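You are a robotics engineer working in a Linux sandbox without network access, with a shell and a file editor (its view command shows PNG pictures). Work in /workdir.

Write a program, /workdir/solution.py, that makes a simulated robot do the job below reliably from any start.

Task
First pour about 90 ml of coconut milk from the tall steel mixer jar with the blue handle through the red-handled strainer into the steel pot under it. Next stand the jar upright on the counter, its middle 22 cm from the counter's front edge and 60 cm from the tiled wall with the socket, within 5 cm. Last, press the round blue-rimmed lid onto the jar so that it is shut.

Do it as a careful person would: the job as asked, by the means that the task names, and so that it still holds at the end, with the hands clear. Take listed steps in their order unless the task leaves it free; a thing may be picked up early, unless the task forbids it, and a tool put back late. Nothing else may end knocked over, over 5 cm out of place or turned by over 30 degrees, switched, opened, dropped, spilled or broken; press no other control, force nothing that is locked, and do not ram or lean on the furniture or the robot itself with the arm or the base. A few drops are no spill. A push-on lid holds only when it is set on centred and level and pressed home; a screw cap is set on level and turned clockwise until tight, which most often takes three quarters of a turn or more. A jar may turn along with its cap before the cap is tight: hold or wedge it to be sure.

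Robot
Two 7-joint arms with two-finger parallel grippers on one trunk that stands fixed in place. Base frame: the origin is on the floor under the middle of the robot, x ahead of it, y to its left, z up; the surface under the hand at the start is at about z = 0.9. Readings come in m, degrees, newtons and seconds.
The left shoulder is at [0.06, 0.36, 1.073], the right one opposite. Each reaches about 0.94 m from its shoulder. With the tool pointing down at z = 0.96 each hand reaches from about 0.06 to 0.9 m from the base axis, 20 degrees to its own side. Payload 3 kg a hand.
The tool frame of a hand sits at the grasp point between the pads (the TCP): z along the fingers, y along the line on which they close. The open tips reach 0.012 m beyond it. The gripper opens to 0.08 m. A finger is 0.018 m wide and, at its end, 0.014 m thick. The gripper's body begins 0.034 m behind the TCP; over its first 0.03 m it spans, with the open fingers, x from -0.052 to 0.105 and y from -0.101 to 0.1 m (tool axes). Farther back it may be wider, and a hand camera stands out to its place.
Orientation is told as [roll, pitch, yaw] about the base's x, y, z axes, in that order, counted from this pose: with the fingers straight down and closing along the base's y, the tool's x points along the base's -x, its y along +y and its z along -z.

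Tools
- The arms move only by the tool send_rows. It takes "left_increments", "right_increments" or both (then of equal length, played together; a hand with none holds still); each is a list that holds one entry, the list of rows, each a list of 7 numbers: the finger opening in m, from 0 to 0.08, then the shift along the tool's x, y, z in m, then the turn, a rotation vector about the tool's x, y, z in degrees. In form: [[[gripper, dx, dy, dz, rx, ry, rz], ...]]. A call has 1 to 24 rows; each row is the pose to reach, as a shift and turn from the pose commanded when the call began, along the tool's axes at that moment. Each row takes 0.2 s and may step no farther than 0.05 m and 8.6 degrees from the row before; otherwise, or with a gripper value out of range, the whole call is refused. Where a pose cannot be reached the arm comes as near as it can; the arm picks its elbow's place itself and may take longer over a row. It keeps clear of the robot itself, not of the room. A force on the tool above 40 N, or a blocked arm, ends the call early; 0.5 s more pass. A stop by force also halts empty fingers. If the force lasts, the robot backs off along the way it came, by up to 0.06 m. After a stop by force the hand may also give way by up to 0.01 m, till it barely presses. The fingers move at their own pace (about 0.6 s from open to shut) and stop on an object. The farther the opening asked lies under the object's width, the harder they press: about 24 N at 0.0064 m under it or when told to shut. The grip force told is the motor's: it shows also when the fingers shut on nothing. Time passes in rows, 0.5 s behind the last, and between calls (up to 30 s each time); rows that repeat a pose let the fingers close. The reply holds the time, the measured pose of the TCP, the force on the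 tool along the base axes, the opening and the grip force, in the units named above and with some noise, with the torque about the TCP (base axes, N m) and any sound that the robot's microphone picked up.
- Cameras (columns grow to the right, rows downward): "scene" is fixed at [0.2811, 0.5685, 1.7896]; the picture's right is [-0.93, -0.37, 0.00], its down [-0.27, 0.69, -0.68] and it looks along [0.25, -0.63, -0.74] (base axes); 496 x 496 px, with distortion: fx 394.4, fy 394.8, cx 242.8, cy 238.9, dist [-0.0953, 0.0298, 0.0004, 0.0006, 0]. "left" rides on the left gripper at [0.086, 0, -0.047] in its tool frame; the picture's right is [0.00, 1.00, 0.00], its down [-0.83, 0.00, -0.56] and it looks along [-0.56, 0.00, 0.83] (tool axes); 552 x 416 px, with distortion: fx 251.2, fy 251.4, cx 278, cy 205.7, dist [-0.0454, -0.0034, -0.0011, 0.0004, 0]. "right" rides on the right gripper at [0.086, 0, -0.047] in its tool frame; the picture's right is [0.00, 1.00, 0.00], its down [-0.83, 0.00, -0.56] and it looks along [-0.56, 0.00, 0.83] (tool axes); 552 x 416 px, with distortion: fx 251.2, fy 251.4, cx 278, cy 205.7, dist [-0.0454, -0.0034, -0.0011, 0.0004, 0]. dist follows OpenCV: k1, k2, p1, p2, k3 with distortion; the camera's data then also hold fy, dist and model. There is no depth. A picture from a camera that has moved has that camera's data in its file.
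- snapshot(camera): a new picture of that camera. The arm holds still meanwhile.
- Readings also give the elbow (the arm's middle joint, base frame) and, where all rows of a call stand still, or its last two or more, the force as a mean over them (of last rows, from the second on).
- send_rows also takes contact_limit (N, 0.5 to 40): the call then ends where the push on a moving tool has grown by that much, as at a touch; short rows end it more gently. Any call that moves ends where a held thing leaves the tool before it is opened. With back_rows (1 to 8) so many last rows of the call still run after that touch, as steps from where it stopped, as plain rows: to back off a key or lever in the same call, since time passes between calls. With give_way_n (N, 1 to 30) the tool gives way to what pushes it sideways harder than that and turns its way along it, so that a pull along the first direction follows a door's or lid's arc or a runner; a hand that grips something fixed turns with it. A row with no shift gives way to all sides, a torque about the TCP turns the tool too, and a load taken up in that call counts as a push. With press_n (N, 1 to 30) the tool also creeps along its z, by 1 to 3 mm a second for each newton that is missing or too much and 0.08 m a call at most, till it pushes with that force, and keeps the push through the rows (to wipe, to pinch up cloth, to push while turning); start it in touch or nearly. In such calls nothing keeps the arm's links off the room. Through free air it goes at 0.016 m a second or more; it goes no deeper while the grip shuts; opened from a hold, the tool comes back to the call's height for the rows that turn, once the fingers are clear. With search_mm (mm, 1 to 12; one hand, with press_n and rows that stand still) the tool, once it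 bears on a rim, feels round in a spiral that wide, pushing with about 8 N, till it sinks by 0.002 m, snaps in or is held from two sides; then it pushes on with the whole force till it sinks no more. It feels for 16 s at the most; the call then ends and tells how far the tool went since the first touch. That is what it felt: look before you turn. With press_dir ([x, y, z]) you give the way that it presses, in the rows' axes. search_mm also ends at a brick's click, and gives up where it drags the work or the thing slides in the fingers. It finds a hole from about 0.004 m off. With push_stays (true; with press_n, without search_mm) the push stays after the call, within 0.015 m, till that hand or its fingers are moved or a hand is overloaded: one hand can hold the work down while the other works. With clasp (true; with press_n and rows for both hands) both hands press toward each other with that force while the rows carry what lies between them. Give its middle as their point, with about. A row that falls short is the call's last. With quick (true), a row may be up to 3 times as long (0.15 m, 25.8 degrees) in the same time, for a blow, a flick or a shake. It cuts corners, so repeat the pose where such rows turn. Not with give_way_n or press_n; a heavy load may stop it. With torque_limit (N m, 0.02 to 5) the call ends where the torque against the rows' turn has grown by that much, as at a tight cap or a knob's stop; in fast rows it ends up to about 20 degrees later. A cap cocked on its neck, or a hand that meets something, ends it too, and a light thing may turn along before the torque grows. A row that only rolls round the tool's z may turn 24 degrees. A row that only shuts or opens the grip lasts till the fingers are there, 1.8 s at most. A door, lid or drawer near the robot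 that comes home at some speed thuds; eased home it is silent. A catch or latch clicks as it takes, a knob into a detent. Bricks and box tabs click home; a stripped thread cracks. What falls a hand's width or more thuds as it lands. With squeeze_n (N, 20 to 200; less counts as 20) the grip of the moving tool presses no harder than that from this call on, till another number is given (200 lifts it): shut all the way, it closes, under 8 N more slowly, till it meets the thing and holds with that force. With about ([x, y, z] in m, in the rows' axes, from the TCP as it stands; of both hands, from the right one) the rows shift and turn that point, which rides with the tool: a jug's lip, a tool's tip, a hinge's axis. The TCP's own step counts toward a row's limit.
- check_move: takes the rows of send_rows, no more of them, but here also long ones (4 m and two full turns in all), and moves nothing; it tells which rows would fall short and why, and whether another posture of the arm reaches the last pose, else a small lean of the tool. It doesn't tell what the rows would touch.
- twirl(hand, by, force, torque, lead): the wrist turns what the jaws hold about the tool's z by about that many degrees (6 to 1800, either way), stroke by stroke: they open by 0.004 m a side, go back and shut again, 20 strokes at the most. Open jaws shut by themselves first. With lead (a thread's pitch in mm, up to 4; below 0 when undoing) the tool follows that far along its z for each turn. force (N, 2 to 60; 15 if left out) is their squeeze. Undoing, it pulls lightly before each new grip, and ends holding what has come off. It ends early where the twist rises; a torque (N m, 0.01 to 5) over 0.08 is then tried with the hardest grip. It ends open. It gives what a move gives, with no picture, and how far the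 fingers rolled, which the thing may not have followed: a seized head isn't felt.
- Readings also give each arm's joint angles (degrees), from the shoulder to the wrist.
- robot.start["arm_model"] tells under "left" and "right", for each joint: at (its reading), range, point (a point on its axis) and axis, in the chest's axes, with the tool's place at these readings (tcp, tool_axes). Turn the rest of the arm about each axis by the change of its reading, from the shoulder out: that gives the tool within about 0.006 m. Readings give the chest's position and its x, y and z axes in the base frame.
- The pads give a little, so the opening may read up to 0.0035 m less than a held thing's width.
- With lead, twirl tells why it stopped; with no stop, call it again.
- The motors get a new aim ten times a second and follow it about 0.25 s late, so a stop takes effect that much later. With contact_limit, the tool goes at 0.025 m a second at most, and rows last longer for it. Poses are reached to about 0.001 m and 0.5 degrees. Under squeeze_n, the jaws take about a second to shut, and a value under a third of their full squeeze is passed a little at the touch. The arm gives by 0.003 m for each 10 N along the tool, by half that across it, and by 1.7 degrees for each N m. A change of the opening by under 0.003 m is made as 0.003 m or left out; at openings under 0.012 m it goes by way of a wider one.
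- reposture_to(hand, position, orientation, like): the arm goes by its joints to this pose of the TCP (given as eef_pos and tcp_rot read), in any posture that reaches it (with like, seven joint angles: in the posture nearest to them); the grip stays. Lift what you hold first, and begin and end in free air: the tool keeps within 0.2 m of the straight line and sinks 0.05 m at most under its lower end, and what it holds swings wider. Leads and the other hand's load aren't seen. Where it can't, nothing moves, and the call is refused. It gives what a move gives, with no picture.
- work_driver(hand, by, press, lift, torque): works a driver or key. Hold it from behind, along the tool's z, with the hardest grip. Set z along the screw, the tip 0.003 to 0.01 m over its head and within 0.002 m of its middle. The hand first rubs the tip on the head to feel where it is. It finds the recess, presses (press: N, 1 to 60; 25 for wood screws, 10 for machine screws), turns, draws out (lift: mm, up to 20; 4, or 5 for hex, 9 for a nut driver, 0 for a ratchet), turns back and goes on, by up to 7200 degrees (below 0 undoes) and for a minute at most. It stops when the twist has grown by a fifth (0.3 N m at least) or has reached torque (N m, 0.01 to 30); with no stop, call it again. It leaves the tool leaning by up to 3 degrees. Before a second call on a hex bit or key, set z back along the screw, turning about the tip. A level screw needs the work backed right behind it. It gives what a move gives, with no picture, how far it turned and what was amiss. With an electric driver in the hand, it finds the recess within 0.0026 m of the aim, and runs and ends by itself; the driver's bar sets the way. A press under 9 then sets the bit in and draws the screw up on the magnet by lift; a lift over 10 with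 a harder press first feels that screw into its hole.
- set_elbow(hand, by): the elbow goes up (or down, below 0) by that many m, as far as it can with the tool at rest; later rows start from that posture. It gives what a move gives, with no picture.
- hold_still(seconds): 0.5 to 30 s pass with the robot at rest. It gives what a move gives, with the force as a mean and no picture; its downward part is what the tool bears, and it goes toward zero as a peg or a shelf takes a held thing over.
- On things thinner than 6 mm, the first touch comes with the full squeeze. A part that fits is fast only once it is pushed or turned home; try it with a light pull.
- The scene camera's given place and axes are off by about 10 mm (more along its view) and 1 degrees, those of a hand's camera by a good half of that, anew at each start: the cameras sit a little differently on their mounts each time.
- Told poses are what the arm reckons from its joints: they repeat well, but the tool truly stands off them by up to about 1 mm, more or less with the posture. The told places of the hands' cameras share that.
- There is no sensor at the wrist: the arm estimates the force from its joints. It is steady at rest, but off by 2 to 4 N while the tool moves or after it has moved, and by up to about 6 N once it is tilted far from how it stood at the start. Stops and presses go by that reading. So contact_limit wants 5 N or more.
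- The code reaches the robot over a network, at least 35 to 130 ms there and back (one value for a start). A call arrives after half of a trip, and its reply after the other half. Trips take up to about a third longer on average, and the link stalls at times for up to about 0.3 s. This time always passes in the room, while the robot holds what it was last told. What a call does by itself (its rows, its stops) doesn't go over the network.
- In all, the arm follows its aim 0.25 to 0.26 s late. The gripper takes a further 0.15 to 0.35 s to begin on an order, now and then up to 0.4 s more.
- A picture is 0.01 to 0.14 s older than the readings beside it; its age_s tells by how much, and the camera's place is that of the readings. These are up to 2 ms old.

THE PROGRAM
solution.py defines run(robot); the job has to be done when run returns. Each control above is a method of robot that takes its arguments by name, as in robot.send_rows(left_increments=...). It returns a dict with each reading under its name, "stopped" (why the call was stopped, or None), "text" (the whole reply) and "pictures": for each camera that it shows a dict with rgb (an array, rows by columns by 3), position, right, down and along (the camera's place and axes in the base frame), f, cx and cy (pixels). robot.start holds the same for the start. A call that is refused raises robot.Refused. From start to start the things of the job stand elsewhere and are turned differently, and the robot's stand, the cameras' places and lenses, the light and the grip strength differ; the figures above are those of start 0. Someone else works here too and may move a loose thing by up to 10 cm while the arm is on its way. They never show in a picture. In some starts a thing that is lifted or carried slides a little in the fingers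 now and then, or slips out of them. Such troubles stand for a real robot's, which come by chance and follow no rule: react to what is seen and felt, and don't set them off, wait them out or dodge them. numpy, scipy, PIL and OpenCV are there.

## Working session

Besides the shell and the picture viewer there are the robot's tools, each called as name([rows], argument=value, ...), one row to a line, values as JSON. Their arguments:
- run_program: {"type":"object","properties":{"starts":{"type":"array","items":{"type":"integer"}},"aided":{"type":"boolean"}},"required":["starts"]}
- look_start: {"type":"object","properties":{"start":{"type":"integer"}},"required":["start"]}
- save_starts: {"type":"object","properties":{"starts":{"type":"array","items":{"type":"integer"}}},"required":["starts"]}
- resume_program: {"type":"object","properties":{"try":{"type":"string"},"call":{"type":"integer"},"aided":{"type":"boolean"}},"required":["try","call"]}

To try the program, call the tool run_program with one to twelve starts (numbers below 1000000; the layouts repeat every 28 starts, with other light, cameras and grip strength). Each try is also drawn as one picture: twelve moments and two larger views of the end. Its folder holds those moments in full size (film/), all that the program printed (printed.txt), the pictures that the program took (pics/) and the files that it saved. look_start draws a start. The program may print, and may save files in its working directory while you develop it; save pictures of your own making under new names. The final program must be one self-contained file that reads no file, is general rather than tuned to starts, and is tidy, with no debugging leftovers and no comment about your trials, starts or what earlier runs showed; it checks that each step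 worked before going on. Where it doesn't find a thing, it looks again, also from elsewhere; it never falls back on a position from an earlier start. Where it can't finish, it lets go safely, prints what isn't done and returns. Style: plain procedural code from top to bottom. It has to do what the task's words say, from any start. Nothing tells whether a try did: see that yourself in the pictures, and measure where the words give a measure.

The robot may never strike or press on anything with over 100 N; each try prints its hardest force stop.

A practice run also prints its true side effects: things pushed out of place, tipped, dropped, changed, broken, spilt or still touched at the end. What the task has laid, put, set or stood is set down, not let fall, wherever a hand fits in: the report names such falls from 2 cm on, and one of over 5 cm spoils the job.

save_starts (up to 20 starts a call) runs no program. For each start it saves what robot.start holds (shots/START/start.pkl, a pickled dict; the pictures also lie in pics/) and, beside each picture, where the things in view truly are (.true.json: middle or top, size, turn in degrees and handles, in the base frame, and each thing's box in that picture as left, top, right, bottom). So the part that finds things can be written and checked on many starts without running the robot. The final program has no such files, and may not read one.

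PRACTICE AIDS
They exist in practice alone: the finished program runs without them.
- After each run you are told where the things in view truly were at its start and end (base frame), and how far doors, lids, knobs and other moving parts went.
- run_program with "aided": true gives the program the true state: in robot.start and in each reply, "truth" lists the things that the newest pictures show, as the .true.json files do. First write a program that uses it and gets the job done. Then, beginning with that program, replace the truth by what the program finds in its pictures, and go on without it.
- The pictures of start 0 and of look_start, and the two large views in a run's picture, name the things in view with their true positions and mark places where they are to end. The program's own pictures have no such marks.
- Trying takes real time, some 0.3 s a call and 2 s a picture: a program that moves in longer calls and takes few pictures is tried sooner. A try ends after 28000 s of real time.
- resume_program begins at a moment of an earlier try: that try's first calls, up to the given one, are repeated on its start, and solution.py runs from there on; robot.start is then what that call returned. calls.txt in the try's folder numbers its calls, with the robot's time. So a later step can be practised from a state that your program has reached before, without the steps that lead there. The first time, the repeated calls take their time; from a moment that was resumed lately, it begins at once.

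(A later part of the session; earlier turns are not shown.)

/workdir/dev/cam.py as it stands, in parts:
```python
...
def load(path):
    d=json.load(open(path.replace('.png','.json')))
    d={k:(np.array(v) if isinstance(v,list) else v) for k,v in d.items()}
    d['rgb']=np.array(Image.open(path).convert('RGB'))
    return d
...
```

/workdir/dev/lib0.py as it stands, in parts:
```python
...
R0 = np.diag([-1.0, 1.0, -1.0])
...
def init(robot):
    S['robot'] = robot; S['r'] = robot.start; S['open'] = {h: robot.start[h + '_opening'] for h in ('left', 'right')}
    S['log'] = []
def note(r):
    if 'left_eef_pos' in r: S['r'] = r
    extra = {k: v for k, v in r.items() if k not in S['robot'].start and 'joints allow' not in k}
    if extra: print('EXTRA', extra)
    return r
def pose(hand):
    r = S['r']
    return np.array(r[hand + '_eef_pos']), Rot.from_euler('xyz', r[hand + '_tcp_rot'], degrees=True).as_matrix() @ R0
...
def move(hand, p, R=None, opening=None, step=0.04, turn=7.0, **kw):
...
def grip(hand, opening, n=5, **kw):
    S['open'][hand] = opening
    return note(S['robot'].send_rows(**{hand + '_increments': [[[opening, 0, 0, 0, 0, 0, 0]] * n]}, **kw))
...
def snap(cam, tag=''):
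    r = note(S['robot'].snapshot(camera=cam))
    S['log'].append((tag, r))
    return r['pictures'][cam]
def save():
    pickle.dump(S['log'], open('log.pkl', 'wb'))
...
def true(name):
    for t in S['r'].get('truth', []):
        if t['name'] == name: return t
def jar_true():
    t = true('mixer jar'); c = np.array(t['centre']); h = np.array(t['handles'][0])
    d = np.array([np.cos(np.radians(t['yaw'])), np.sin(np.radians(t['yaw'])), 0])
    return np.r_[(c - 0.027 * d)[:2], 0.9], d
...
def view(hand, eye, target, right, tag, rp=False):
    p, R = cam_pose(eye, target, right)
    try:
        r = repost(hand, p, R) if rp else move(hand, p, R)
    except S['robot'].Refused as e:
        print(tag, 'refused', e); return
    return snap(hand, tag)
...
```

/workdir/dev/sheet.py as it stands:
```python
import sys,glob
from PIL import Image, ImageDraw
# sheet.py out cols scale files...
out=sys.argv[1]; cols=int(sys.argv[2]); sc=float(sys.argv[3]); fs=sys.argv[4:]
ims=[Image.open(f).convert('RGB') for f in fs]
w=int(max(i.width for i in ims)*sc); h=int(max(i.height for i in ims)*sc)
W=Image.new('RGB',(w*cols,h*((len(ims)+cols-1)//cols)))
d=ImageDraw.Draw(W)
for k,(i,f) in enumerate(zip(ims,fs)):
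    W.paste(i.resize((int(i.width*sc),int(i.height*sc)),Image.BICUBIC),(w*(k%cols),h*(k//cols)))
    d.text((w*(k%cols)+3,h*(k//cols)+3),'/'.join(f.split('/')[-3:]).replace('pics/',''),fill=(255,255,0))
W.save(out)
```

run_program(starts=[0], aided=true)

```text
start 0: the program ran to its end; ended at 127 s after 89 calls; force stops 0; side effects: none; picture: runs/009_start0/film.png
truly, at the start (base frame, m): mixer jar middle [0.411, -0.024, 1.008], turned -84.0 degrees; steel pot middle [0.813, 0.161, 0.95], turned -90.0 degrees; black granite counter top [0.7, 0.1, 0.9], turned -90.0 degrees; square bowl middle [0.641, 0.317, 0.932], turned -79.0 degrees; strainer middle [0.747, 0.106, 0.976], turned -139.0 degrees; chilli paste bowl middle [0.535, 0.297, 0.918], turned -90.0 degrees; steel tumbler middle [0.644, -0.287, 0.953], turned -90.0 degrees; square plate middle [0.596, 0.356, 0.908], turned -85.0 degrees; coconut pulp middle [0.811, 0.16, 0.967]; mixer jar lid middle [0.36, 0.2, 0.925], turned -90.0 degrees; mixer speed dial middle [0.824, -0.156, 0.989], turned to -0.0 degrees (shut 0.0, open 105.0); mixer coupler middle [0.928, -0.202, 1.084], turned to -0.0 degrees (shut 0.0, open 360.0); peeled garlic clove middle [0.53, -0.431, 0.908]; garlic bowl middle [0.52, -0.43, 0.912], turned -90.0 degrees; peeled garlic clove middle [0.51, -0.428, 0.908]; mixer cord middle [0.797, -0.323, 0.918]
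truly, at the end (base frame, m): mixer jar middle [0.413, -0.033, 1.008], turned -84.0 degrees; steel pot middle [0.813, 0.161, 0.95], turned -90.0 degrees; black granite counter top [0.7, 0.1, 0.9], turned -90.0 degrees; mixer jar lid middle [0.36, 0.2, 0.925], turned -90.0 degrees; chilli paste bowl middle [0.535, 0.297, 0.918], turned -90.0 degrees; strainer middle [0.747, 0.106, 0.976], turned -139.0 degrees; steel tumbler middle [0.644, -0.287, 0.953], turned -90.0 degrees; square bowl middle [0.641, 0.317, 0.932], turned -79.0 degrees; square plate middle [0.596, 0.356, 0.908], turned -85.0 degrees; coconut pulp middle [0.811, 0.16, 0.967]
truly, parts that move: mixer speed dial turns from 0 (shut) to 105 (open) degrees: -0 at the start, -0 to -0 on the way, -0 at the end; mixer coupler turns from 0 (shut) to 360 (open) degrees: -0 at the start, -0 to -0 on the way, -0 at the end; socket switch turns from -8 (shut) to 8 (open) degrees: 8 at the start, 8 to 8 on the way, 8 at the end; mixer reset button slides from 0 (shut) to 3 (open) mm: -0 at the start, -0 to -0 on the way, -0 at the end; top right counter unit drawer slides from 0 (shut) to 475 (open) mm: 0 at the start, 0 to 0 on the way, 0 at the end
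  0.0843] h [0.0001 0.0199 0.0499] [0.996, 1.245] [1.9, 1.6, -6.0] [0.2, 1.32, -0.04] 0.0569 [21.7, 34.7, -15.2, 80.1, -30.4, -6.9, -52.4]
EXTRA {'left_mean force': [1.73, 1.0, -5.48], 'right_mean force': [-2.56, -0.36, -1.44]}
EXTRA {'taken': ''}
EXTRA {'taken': ''}
th 77.0 tilt 75 yaw -10.0 tooltilt 73.3 c [-0.0003 -0.0661  0.0836] h [-0.0006  0.02    0.0503] [1.002, 1.246] [1.1, 0.8, -5.7] [0.3, 0.97, -0.09] 0.0569 [25.5, 35.1, -20.5, 80.9, -29.5, -9.3, -49.9]
EXTRA {'left_mean force': [1.08, 0.84, -5.55], 'right_mean force': [-1.86, -0.49, -1.2]}
EXTRA {'taken': ''}
EXTRA {'taken': ''}
th 78.0 tilt 75 yaw -10.0 tooltilt 73.8 c [ 0.0006 -0.0659  0.0837] h [-0.0003  0.02    0.0494] [1.004, 1.247] [0.4, 1.7, -5.7] [0.21, 1.12, -0.2] 0.0569 [26.0, 34.6, -21.4, 81.9, -29.6, -10.6, -49.6]
EXTRA {'left_mean force': [-0.22, 0.9, -6.15], 'right_mean force': [-1.9, -0.42, -1.37]}
EXTRA {'taken': ''}
EXTRA {'taken': ''}
th 79.0 tilt 76 yaw -11.0 tooltilt 75.1 c [ 0.0002 -0.0678  0.0833] h [-0.0002  0.0198  0.0507] [1.007, 1.248] [1.0, 0.7, -6.5] [0.2, 1.0, -0.01] 0.0569 [28.9, 35.2, -25.5, 82.6, -28.6, -12.6, -48.8]
EXTRA {'left_mean force': [1.06, 0.65, -6.56], 'right_mean force': [0.3, 0.38, -1.55]}
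EXTRA {'taken': ''}
EXTRA {'taken': ''}
th 80.0 tilt 76 yaw -11.0 tooltilt 75.8 c [ 0.0006 -0.067   0.0836] h [-0.0003  0.0194  0.0503] [1.01, 1.25] [0.6, 1.9, -7.6] [0.03, 1.0, -0.23] 0.0569 [31.1, 35.0, -28.4, 83.9, -27.6, -14.2, -48.4]
EXTRA {'left_mean force': [0.58, 1.23, -7.19], 'right_mean force': [-0.51, -0.12, -1.69]}
EXTRA {'taken': ''}
EXTRA {'taken': ''}
EXTRA {'taken': ''}
EXTRA {'taken': ''}
EXTRA {'taken': ''}
back tilt 5 yaw -84.0 tooltilt 0.6 c [ 0.0011 -0.0611  0.0902] h [-0.0002  0.0232  0.0512] [1.012, 1.243] [1.6, 1.0, -6.8] [-0.61, 0.11, 0.08] 0.0569 [27.8, 3.2, 24.4, 93.3, -0.9, 84.1, -121.6]
EXTRA {'stopped in row 5 (left hand)': "the force on the tool changed by as much as was asked; the commanded pose now lies on the row's line, as far along as the tool got"}
stopped stopped in row 5 (left hand): the force on the tool changed by as much as was asked; the commanded pose now lies on the row's line, as far along as the tool got
EXTRA {'left_mean force': [-0.45, -1.13, -0.97], 'right_mean force': [1.11, -1.21, -1.79]}
EXTRA {'taken': ''}
free tilt 0 yaw -84.0 tooltilt 0.3 c [ 0.0016 -0.0575  0.1775] h [0.0003 0.029  0.1467] [0.9, 1.115] [-0.9, -2.4, -0.5] [0.44, 0.29, 0.08] 0.0796 [27.3, 2.4, 24.6, 98.8, -0.8, 79.0, -121.8]
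EXTRA {'taken': ''}
```

```bash
cd /workdir/runs/009_start0; grep -v EXTRA printed.txt | cut -c1-200 | head -16; cd pics; ls *right.png | tr '\n' ' '; python3 /workdir/dev/sheet.py /workdir/dev/z0.png 3 1.1 $(ls *right.png | sed -n '4p;10p;16p;20p;24p;28p;1~100d'; ls *right.png | tail -1; ls *left.png | sed -n '5,6p')
```

```text
 t 6.1 ('eef_pos', [0.3293, -0.4503, 1.1514]) ('tcp_rot', [0.2, -0.1, -0.1]) ('contact_force', [0.8, 1.1, -1.8]) ('wrist_torque', [-0.15, 0.22, -0.05]) ('opening', 0.08) ('finger_force', 0.1) ('joint 
at tilt 0 yaw -84.0 tooltilt 0.4 c [ 0.0008 -0.0671  0.0776] h [-0.0006  0.0193  0.0466] [0.9, 1.115] [-0.9, -1.8, 1.2] [0.16, 0.25, 0.16] 0.08 [31.9, 4.5, 20.1, 111.0, -1.3, 65.0, -121.4]
lifted tilt 5 yaw -84.0 tooltilt 0.4 c [ 0.0006 -0.0617  0.0862] h [-0.0001  0.0225  0.0469] [1.016, 1.246] [1.0, 0.5, -8.4] [-0.5, 0.37, 0.15] 0.0571 [31.6, 2.9, 20.5, 93.6, -0.9, 84.0, -122.0]
turned tilt 35 yaw -11.0 tooltilt 30.5 c [ 0.0004 -0.0615  0.0862] h [-0.0001  0.0218  0.0471] [1.015, 1.305] [-0.5, 1.0, -7.8] [0.0, 0.31, 0.0] 0.0571 [15.4, -11.6, 9.1, 113.2, -7.5, 48.9, -72.1]
over tilt 63 yaw -10.0 tooltilt 59.3 c [ 0.0004 -0.0629  0.0861] h [-0.0003  0.0223  0.0474] [1.029, 1.299] [0.0, 1.4, -5.1] [0.05, 0.97, -0.07] 0.057 [9.3, 4.6, 4.0, 109.5, -24.6, 7.2, -63.9]
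 t 43.4 ('eef_pos', [0.7149, 0.012, 1.1315]) ('tcp_rot', [73.7, 10.8, -27.1]) ('contact_force', [-1.9, -0.5, -0.4]) ('wrist_torque', [-0.15, -0.1, -0.29]) ('opening', 0.08) ('finger_force', 0.0) ('joi
68 tilt 68 yaw -10.0 tooltilt 64.3 c [ 0.0001 -0.0638  0.0856] h [-0.0006  0.0213  0.048 ] [0.974, 1.236] [1.9, 1.5, -5.8] [0.15, 0.95, -0.12] 0.0569 [11.5, 37.7, 1.2, 72.4, -26.6, 6.3, -62.9]
th 69.0 tilt 68 yaw -11.0 tooltilt 64.9 c [ 0.0003 -0.0643  0.0853] h [0.     0.0213 0.0487] [0.976, 1.237] [2.4, 1.6, -4.6] [0.2, 1.17, -0.13] 0.0569 [11.6, 37.1, 0.9, 73.4, -27.0, 5.1, -62.7]
th 70.0 tilt 69 yaw -11.0 tooltilt 66.0 c [ 0.0006 -0.0643  0.0844] h [0.0001 0.0215 0.0486] [0.979, 1.238] [1.6, 1.5, -6.4] [0.14, 0.86, -0.01] 0.0569 [12.5, 36.6, -0.8, 74.5, -27.7, 3.2, -61.3]
th 71.0 tilt 70 yaw -11.0 tooltilt 67.2 c [-0.     -0.0646  0.0854] h [-0.0001  0.0208  0.0485] [0.982, 1.239] [0.3, 2.5, -5.5] [0.19, 1.18, 0.01] 0.0569 [13.9, 36.3, -3.0, 75.5, -28.5, 1.3, -59.5]
th 72.0 tilt 71 yaw -10.0 tooltilt 67.8 c [ 0.0005 -0.0648  0.0845] h [0.0002 0.021  0.0485] [0.987, 1.242] [2.2, 2.5, -6.8] [0.25, 0.94, -0.12] 0.0569 [14.6, 35.6, -4.1, 76.5, -28.8, 0.2, -58.5]
th 73.0 tilt 72 yaw -10.0 tooltilt 69.0 c [ 0.0001 -0.0648  0.0849] h [-0.0004  0.021   0.0488] [0.99, 1.242] [1.6, 1.5, -6.5] [0.11, 0.86, 0.06] 0.0569 [17.2, 35.3, -8.2, 77.5, -29.4, -1.8, -55.8]
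th 74.0 tilt 72 yaw -11.0 tooltilt 70.2 c [ 0.0002 -0.0658  0.0836] h [-0.0003  0.0207  0.0493] [0.991, 1.243] [2.1, 0.9, -5.7] [0.12, 1.2, 0.01] 0.0569 [18.0, 35.1, -9.7, 78.4, -29.9, -3.9, -54.9]
th 75.0 tilt 73 yaw -10.0 tooltilt 71.0 c [-0.0002 -0.0662  0.0839] h [-0.0002  0.0204  0.0497] [0.996, 1.245] [2.0, 0.8, -5.8] [0.26, 1.11, -0.09] 0.0569 [19.4, 34.8, -11.8, 79.2, -30.1, -5.3, -53.6]
th 76.0 tilt 73 yaw -12.0 tooltilt 71.8 c [ 0.0005 -0.0657  0.0843] h [0.0001 0.0199 0.0499] [0.996, 1.245] [1.9, 1.6, -6.0] [0.2, 1.32, -0.04] 0.0569 [21.7, 34.7, -15.2, 80.1, -30.4, -6.9, -52.4]
th 77.0 tilt 75 yaw -10.0 tooltilt 73.3 c [-0.0003 -0.0661  0.0836] h [-0.0006  0.02    0.0503] [1.002, 1.246] [1.1, 0.8, -5.7] [0.3, 0.97, -0.09] 0.0569 [25.5, 35.1, -20.5, 80.9, -29.5, -9.3, -49.9]
000_right.png 002_right.png 010_right.png 026_right.png 030_right.png 032_right.png 034_right.png 037_right.png 039_right.png 041_right.png 043_right.png 046_right.png 048_right.png 050_right.png 053_right.png 055_right.png 057_right.png 060_right.png 062_right.png 064_right.png 067_right.png 069_right.png 071_right.png 074_right.png 076_right.png 078_right.png 081_right.png 083_right.png 087_right.png 102_right.png 107_right.png 
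```

View /workdir/dev/z0.png

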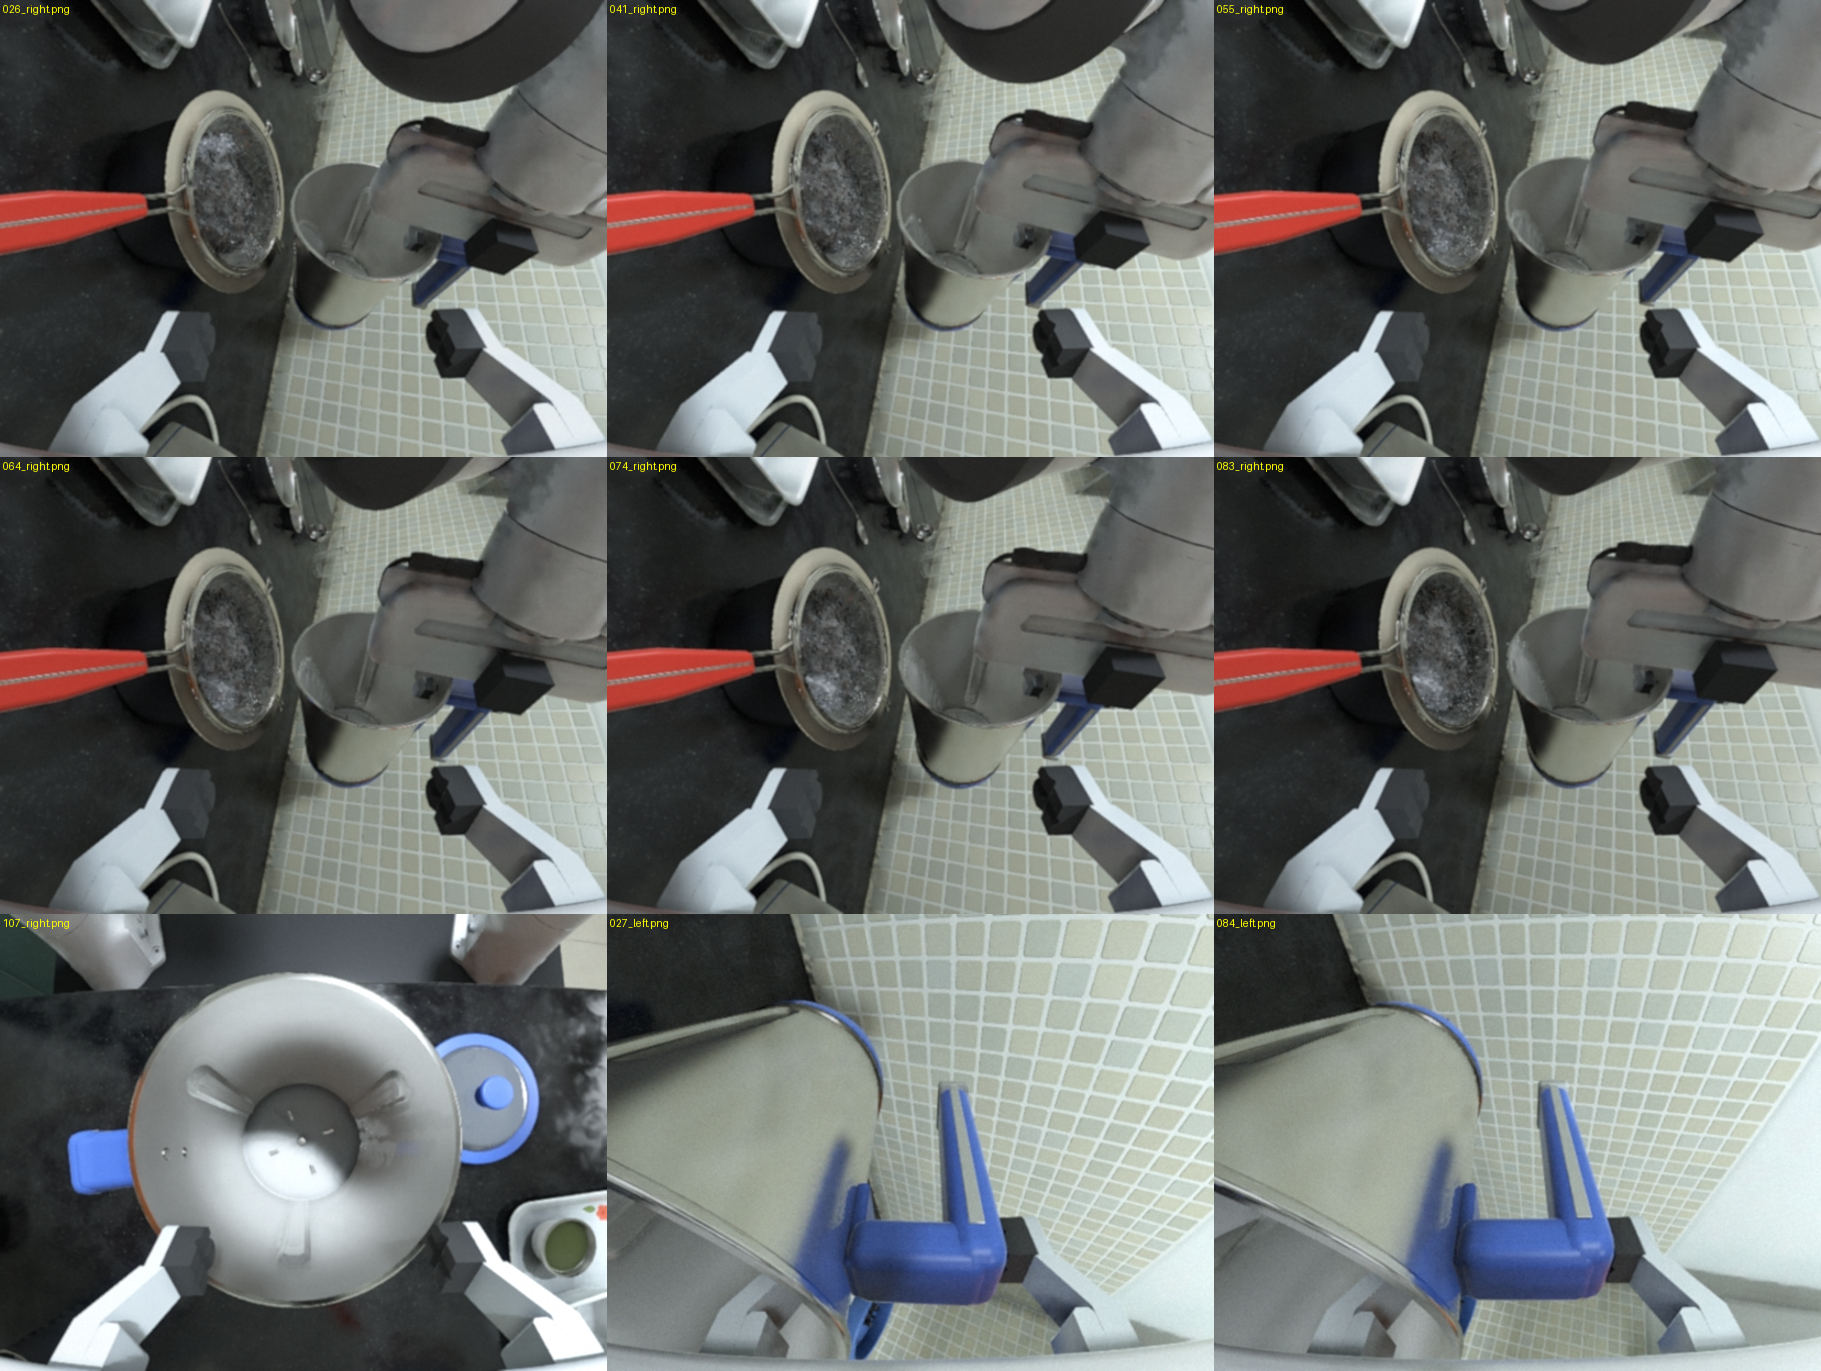

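```bash
cd /workdir/dev; sed -i "s/if k not in S\['robot'\].start and 'joints allow' not in k/if k not in S['robot'].start and 'joints allow' not in k and 'mean force' not in k and k != 'taken'/" lib0.py
cat > e6.py <<'E'
def run(robot):
    init(robot)
    J, d = jar_true() if true('mixer jar') else (np.array([0.42, 0, 0.9]), None)
    print('TRUE', J, d)
    p, R = pose('right')
    move('right', [0.42, p[1], 1.19], R0); move('right', [0.33, -0.43, 1.15], R0)
    snap('scene', 'scene')
    out = []
    for h in ('left', 'right'):
        r = grip(h, 0.0); out.append(r[h + '_finger_force']); grip(h, 0.08)
    r = grip('left', 0.0, squeeze_n=70); out.append(r['left_finger_force']); grip('left', 0.08, squeeze_n=200)
    print('FORCE', out)
    view('right', [0.33, -0.43, 1.25], [0.36, -0.52, 0.9], [0, 1, 0], 'wall')
    view('left', [0.40, 0.08, 1.45], [0.42, 0.08, 0.9], [0, 1, 0], 'over')
    view('left', J + [0, 0, 0.34], J, [0, 1, 0], 'level0')
    view('left', J + [0.0, 0.05, 0.34], J + [0, 0, 0.1], [0, 1, 0], 'level1')
    view('left', J + [0.0, -0.05, 0.34], J + [0, 0, 0.1], [0, 1, 0], 'level2')
    view('left', [0.62, 0.16, 1.36], [0.80, 0.16, 1.0], [0, 1, 0], 'pot')
    save()
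E
cat lib0.py e6.py > ../solution.py
```

```text
(no output)
```

run_program(starts=[1,3,6,8,19,20], aided=true)

```text
start 1: the program crashed; ended at 0 s after 1 calls; force stops 0; side effects: none; picture: runs/010_start1/film.png
truly, at the start (base frame, m): mixer jar middle [0.42, -0.017, 1.008], turned 162.0 degrees; steel pot middle [0.813, 0.161, 0.95], turned -90.0 degrees; black granite counter top [0.7, 0.1, 0.9], turned -90.0 degrees; steel tumbler middle [0.644, -0.287, 0.953], turned -90.0 degrees; chilli paste bowl middle [0.535, 0.297, 0.918], turned -90.0 degrees; square bowl middle [0.641, 0.317, 0.932], turned -78.0 degrees; mixer speed dial middle [0.824, -0.156, 0.989], turned to -0.0 degrees (shut 0.0, open 105.0); square plate middle [0.596, 0.356, 0.908], turned -85.0 degrees; mixer coupler middle [0.928, -0.202, 1.084], turned to -0.0 degrees (shut 0.0, open 360.0); strainer middle [0.747, 0.106, 0.976], turned -139.0 degrees; mixer jar lid middle [0.36, 0.2, 0.925], turned -90.0 degrees
truly, at the end (base frame, m): mixer jar middle [0.42, -0.017, 1.008], turned 162.0 degrees; steel pot middle [0.813, 0.161, 0.95], turned -90.0 degrees; black granite counter top [0.7, 0.1, 0.9], turned -90.0 degrees; steel tumbler middle [0.644, -0.287, 0.953], turned -90.0 degrees; chilli paste bowl middle [0.535, 0.297, 0.918], turned -90.0 degrees; square bowl middle [0.641, 0.317, 0.932], turned -78.0 degrees; mixer speed dial middle [0.824, -0.156, 0.989], turned to -0.0 degrees (shut 0.0, open 105.0); square plate middle [0.596, 0.356, 0.908], turned -85.0 degrees; mixer coupler middle [0.928, -0.202, 1.084], turned to -0.0 degrees (shut 0.0, open 360.0); mixer jar lid middle [0.36, 0.2, 0.925], turned -90.0 degrees; strainer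 middle [0.747, 0.106, 0.976], turned -139.0 degrees
truly, parts that move: mixer speed dial turns from 0 (shut) to 105 (open) degrees: -0 at the start, -0 to -0 on the way, -0 at the end; mixer coupler turns from 0 (shut) to 360 (open) degrees: -0 at the start, -0 to -0 on the way, -0 at the end
TRUE [ 0.44567853 -0.02534346  0.9       ] [-0.95105652  0.30901699  0.        ]
Traceback (most recent call last):
  File "solution.py", line 94, in run
    move('right', [0.42, p[1], 1.19], R0); move('right', [0.33, -0.43, 1.15], R0)
    ~~~~^^^^^^^^^^^^^^^^^^^^^^^^^^^^^^^^^
  File "solution.py", line 31, in move
    r = note(S['robot'].send_rows(**{hand + '_increments': [rows[:24]]}, **kw))
             ~~~~~~~~~~~~~~~~~~~~^^^^^^^^^^^^^^^^^^^^^^^^^^^^^^^^^^^^^^^^^^^^^
Refused: 0.0802 is not a number from 0 to 0.08

start 3: the program ran to its end; ended at 27 s after 21 calls; force stops 0; side effects: none; picture: runs/010_start3/film.png
truly, at the start (base frame, m): mixer jar middle [0.477, -0.005, 1.008], turned 165.0 degrees; steel pot middle [0.863, 0.161, 0.95], turned -90.0 degrees; black granite counter top [0.75, 0.1, 0.9], turned -90.0 degrees; steel tumbler middle [0.694, -0.287, 0.953], turned -90.0 degrees; mixer speed dial middle [0.874, -0.156, 0.989], turned to -0.0 degrees (shut 0.0, open 105.0); mixer jar lid middle [0.41, 0.2, 0.925], turned -90.0 degrees; jar safety pin middle [0.942, -0.17, 1.079], slid to -0.0 (shut 0.0, open 0.004); chilli paste bowl middle [0.585, 0.297, 0.918], turned -90.0 degrees
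truly, at the end (base frame, m): mixer jar middle [0.477, -0.005, 1.008], turned 165.0 degrees; steel pot middle [0.863, 0.161, 0.95], turned -90.0 degrees; black granite counter top [0.75, 0.1, 0.9], turned -90.0 degrees; peeled garlic clove middle [0.56, -0.429, 0.908]; garlic bowl middle [0.57, -0.43, 0.912], turned -90.0 degrees; peeled garlic clove middle [0.58, -0.431, 0.908]; strainer middle [0.797, 0.106, 0.976], turned -139.0 degrees; mixer jar lid middle [0.41, 0.2, 0.925], turned -90.0 degrees; steel tumbler middle [0.694, -0.287, 0.953], turned -90.0 degrees; mixer speed dial middle [0.874, -0.156, 0.989], turned to -0.0 degrees (shut 0.0, open 105.0); coconut pulp middle [0.861, 0.16, 0.967]; chilli paste bowl middle [0.585, 0.297, 0.918], turned -90.0 degrees; square bowl middle [0.691, 0.317, 0.932], turned -79.0 degrees; jar safety pin middle [0.942, -0.17, 1.079], slid to -0.0 (shut 0.0, open 0.004)
truly, parts that move: mixer speed dial turns from 0 (shut) to 105 (open) degrees: -0 at the start, -0 to -0 on the way, -0 at the end; jar safety pin slides from 0 (shut) to 4 (open) mm: -0 at the start, -0 to -0 on the way, -0 at the end
TRUE [ 0.50308    -0.01198811  0.9       ] [-0.96592583  0.25881905  0.        ]
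FORCE [22.1, 21.6, 24.2]
EXTRA {'left hand out of reach, approached as far as the arm can': 'row 4 (row 4: the arm is stretched; short by 0.013 m and 4.0 degrees)'}
EXTRA {'left hand out of reach, approached as far as the arm can': 'row 2 (row 2: the arm is stretched; short by 0.025 m and 2.0 degrees)'}

start 6: the program ran to its end; ended at 28 s after 21 calls; force stops 0; side effects: none; picture: runs/010_start6/film.png
truly, at the start (base frame, m): mixer jar middle [0.411, 0.009, 1.008], turned -90.0 degrees; steel pot middle [0.813, 0.211, 0.95], turned -90.0 degrees; black granite counter top [0.7, 0.15, 0.9], turned -90.0 degrees; chilli paste bowl middle [0.535, 0.347, 0.918], turned -90.0 degrees; mixer jar lid middle [0.36, 0.25, 0.925], turned -90.0 degrees; square bowl middle [0.641, 0.367, 0.932], turned -79.0 degrees; steel tumbler middle [0.644, -0.237, 0.953], turned -90.0 degrees; square plate middle [0.596, 0.406, 0.908], turned -85.0 degrees; mixer speed dial middle [0.824, -0.106, 0.989], turned to -0.0 degrees (shut 0.0, open 105.0); strainer middle [0.747, 0.156, 0.976], turned -139.0 degrees
truly, at the end (base frame, m): mixer jar middle [0.411, 0.009, 1.008], turned -90.0 degrees; steel pot middle [0.813, 0.211, 0.95], turned -90.0 degrees; black granite counter top [0.7, 0.15, 0.9], turned -90.0 degrees; mixer plug middle [0.56, -0.623, 1.11], turned 180.0 degrees; peeled garlic clove middle [0.51, -0.378, 0.908]; garlic bowl middle [0.52, -0.38, 0.912], turned -90.0 degrees; peeled garlic clove middle [0.53, -0.381, 0.908]; strainer middle [0.747, 0.156, 0.976], turned -139.0 degrees; coconut pulp middle [0.811, 0.21, 0.967]; top right counter unit drawer middle [0.453, -0.395, 0.779], slid to 0.0 (shut 0.0, open 0.475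); mixer speed dial middle [0.824, -0.106, 0.989], turned to -0.0 degrees (shut 0.0, open 105.0); steel tumbler middle [0.644, -0.237, 0.953], turned -90.0 degrees; square bowl middle [0.641, 0.367, 0.932], turned -79.0 degrees; chilli paste bowl middle [0.535, 0.347, 0.918], turned -90.0 degrees
truly, parts that move: mixer speed dial turns from 0 (shut) to 105 (open) degrees: -0 at the start, -0 to -0 on the way, -0 at the end; top right counter unit drawer slides from 0 (shut) to 475 (open) mm: 0 at the start, 0 to 0 on the way, 0 at the end; socket switch turns from -8 (shut) to 8 (open) degrees: 8 at the start, 8 to 8 on the way, 8 at the end; mixer reset button slides from 0 (shut) to 3 (open) mm: -0 at the start, -0 to -0 on the way, -0 at the end; mixer coupler turns from 0 (shut) to 360 (open) degrees: -0 at the start, -0 to -0 on the way, -0 at the end
TRUE [0.411 0.036 0.9  ] [ 6.123234e-17 -1.000000e+00  0.000000e+00]
FORCE [18.3, 18.1, 15.6]
EXTRA {'left hand out of reach, approached as far as the arm can': 'row 7 (row 7: the arm is stretched; short by 0.013 m and 1.0 degrees)'}

start 8: the program ran to its end; ended at 29 s after 21 calls; force stops 0; side effects: none; picture: runs/010_start8/film.png
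truly, at the start (base frame, m): mixer jar middle [0.413, 0.06, 1.008], turned -17.0 degrees; steel pot middle [0.813, 0.211, 0.95], turned -90.0 degrees; black granite counter top [0.7, 0.15, 0.9], turned -90.0 degrees; steel tumbler middle [0.644, -0.237, 0.953], turned -90.0 degrees; mixer speed dial middle [0.824, -0.106, 0.989], turned to -0.0 degrees (shut 0.0, open 105.0); chilli paste bowl middle [0.535, 0.347, 0.918], turned -90.0 degrees; square bowl middle [0.641, 0.367, 0.932], turned -79.0 degrees; peeled garlic clove middle [0.51, -0.378, 0.908]; garlic bowl middle [0.52, -0.38, 0.912], turned -90.0 degrees; peeled garlic clove middle [0.53, -0.381, 0.908]
truly, at the end (base frame, m): mixer jar middle [0.413, 0.06, 1.008], turned -17.0 degrees; steel pot middle [0.813, 0.211, 0.95], turned -90.0 degrees; black granite counter top [0.7, 0.15, 0.9], turned -90.0 degrees; mixer plug middle [0.56, -0.623, 1.11], turned 180.0 degrees; peeled garlic clove middle [0.51, -0.378, 0.908]; garlic bowl middle [0.52, -0.38, 0.912], turned -90.0 degrees; peeled garlic clove middle [0.53, -0.381, 0.908]; strainer middle [0.747, 0.156, 0.976], turned -139.0 degrees; coconut pulp middle [0.811, 0.21, 0.967]; top right counter unit drawer middle [0.453, -0.395, 0.779], slid to 0.0 (shut 0.0, open 0.475); steel tumbler middle [0.644, -0.237, 0.953], turned -90.0 degrees; mixer speed dial middle [0.824, -0.106, 0.989], turned to -0.0 degrees (shut 0.0, open 105.0); square bowl middle [0.641, 0.367, 0.932], turned -79.0 degrees; chilli paste bowl middle [0.535, 0.347, 0.918], turned -90.0 degrees; mixer coupler middle [0.928, -0.152, 1.084], turned to -0.0 degrees (shut 0.0, open 360.0)
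truly, parts that move: mixer speed dial turns from 0 (shut) to 105 (open) degrees: -0 at the start, -0 to -0 on the way, -0 at the end; top right counter unit drawer slides from 0 (shut) to 475 (open) mm: 0 at the start, 0 to 0 on the way, 0 at the end; mixer coupler turns from 0 (shut) to 360 (open) degrees: -0 at the start, -0 to -0 on the way, -0 at the end
TRUE [0.38717977 0.06789404 0.9       ] [ 0.95630476 -0.2923717   0.        ]
FORCE [28.5, 28.0, 28.6]
EXTRA {'left hand out of reach, approached as far as the arm can': 'row 8 (row 8: the arm is stretched; short by 0.035 m and 3.0 degrees)'}

start 19: the program ran to its end; ended at 29 s after 21 calls; force stops 0; side effects: none; picture: runs/010_start19/film.png
truly, at the start (base frame, m): mixer jar middle [0.429, -0.1, 1.008], turned 0.0 degrees; steel pot middle [0.813, 0.061, 0.95], turned -90.0 degrees; black granite counter top [0.7, 0.0, 0.9], turned -90.0 degrees; steel tumbler middle [0.644, -0.387, 0.953], turned -90.0 degrees; chilli paste bowl middle [0.535, 0.197, 0.918], turned -90.0 degrees; mixer jar lid middle [0.36, 0.1, 0.925], turned -90.0 degrees; mixer speed dial middle [0.824, -0.256, 0.989], turned to -0.0 degrees (shut 0.0, open 105.0); peeled garlic clove middle [0.51, -0.528, 0.908]
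truly, at the end (base frame, m): mixer jar middle [0.429, -0.1, 1.008], turned 0.0 degrees; steel pot middle [0.813, 0.061, 0.95], turned -90.0 degrees; black granite counter top [0.7, 0.0, 0.9], turned -90.0 degrees; peeled garlic clove middle [0.51, -0.528, 0.908]; garlic bowl middle [0.52, -0.53, 0.912], turned -90.0 degrees; strainer middle [0.747, 0.006, 0.976], turned -139.0 degrees; peeled garlic clove middle [0.53, -0.531, 0.908]; socket switch middle [0.482, -0.78, 1.109], turned to 8.0 degrees (shut -8.0, open 8.0); steel tumbler middle [0.644, -0.387, 0.953], turned -90.0 degrees; coconut pulp middle [0.811, 0.06, 0.967]; square bowl middle [0.641, 0.217, 0.932], turned -79.0 degrees; chilli paste bowl middle [0.535, 0.197, 0.918], turned -90.0 degrees; mixer plug middle [0.56, -0.773, 1.11], turned 180.0 degrees; mixer jar lid middle [0.36, 0.1, 0.925], turned -90.0 degrees; square plate middle [0.596, 0.256, 0.908], turned -85.0 degrees; mixer speed dial middle [0.824, -0.256, 0.989], turned to -0.0 degrees (shut 0.0, open 105.0)
truly, parts that move: mixer speed dial turns from 0 (shut) to 105 (open) degrees: -0 at the start, -0 to -0 on the way, -0 at the end; socket switch turns from -8 (shut) to 8 (open) degrees: 8 at the start, 8 to 8 on the way, 8 at the end
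TRUE [ 0.402 -0.1    0.9  ] [1. 0. 0.]
FORCE [18.7, 15.7, 18.5]
EXTRA {'left hand out of reach, approached as far as the arm can': 'row 7 (row 7: the arm is stretched; short by 0.029 m and 2.0 degrees)'}

start 20: the program ran to its end; ended at 30 s after 21 calls; force stops 0; side effects: none; picture: runs/010_start20/film.png
truly, at the start (base frame, m): mixer jar middle [0.452, 0.036, 1.008], turned 30.0 degrees; steel pot middle [0.863, 0.211, 0.95], turned -90.0 degrees; black granite counter top [0.75, 0.15, 0.9], turned -90.0 degrees; mixer jar lid middle [0.41, 0.25, 0.925], turned -90.0 degrees; chilli paste bowl middle [0.585, 0.347, 0.918], turned -90.0 degrees
truly, at the end (base frame, m): mixer jar middle [0.452, 0.036, 1.008], turned 30.0 degrees; steel pot middle [0.863, 0.211, 0.95], turned -90.0 degrees; black granite counter top [0.75, 0.15, 0.9], turned -90.0 degrees; peeled garlic clove middle [0.56, -0.378, 0.908]; garlic bowl middle [0.57, -0.38, 0.912], turned -90.0 degrees; peeled garlic clove middle [0.58, -0.381, 0.908]; strainer middle [0.797, 0.156, 0.976], turned -139.0 degrees; coconut pulp middle [0.861, 0.21, 0.967]; chilli paste bowl middle [0.585, 0.347, 0.918], turned -90.0 degrees; mixer speed dial middle [0.874, -0.106, 0.989], turned to -0.0 degrees (shut 0.0, open 105.0); square bowl middle [0.691, 0.367, 0.932], turned -78.0 degrees; mixer jar lid middle [0.41, 0.25, 0.925], turned -90.0 degrees; steel tumbler middle [0.694, -0.237, 0.953], turned -90.0 degrees; mixer reset button middle [0.94, -0.046, 0.986], slid to -0.0 (shut 0.0, open 0.003)
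truly, parts that move: mixer speed dial turns from 0 (shut) to 105 (open) degrees: -0 at the start, -0 to -0 on the way, -0 at the end; mixer reset button slides from 0 (shut) to 3 (open) mm: -0 at the start, -0 to -0 on the way, -0 at the end
TRUE [0.42861731 0.0225     0.9       ] [0.8660254 0.5       0.       ]
FORCE [23.0, 23.2, 23.2]
EXTRA {'left hand out of reach, approached as far as the arm can': 'row 6 (row 6: the arm is stretched; short by 0.021 m and 2.0 degrees)'}
```

```bash
cd /workdir/dev; python3 - <<'E'
import pickle,numpy as np
from PIL import Image
ims=[]
for s in (3,6,8,19,20):
    L=dict(pickle.load(open(f'/workdir/runs/010_start{s}/log.pkl','rb')))
    row=[Image.fromarray(L[t]['pictures'][c]['rgb']).resize((414,312)) for t,c in (('wall','right'),('over','left'),('pot','left'))]
    row.append(Image.fromarray(L['level0']['pictures']['left']['rgb']).crop((278-90,206-68,278+90,206+68)).resize((414,312),Image.BICUBIC))
    ims.append(np.hstack([np.array(i) for i in row]))
Image.fromarray(np.vstack(ims)).save('z0.png')
E
```

```text
(no output)
```

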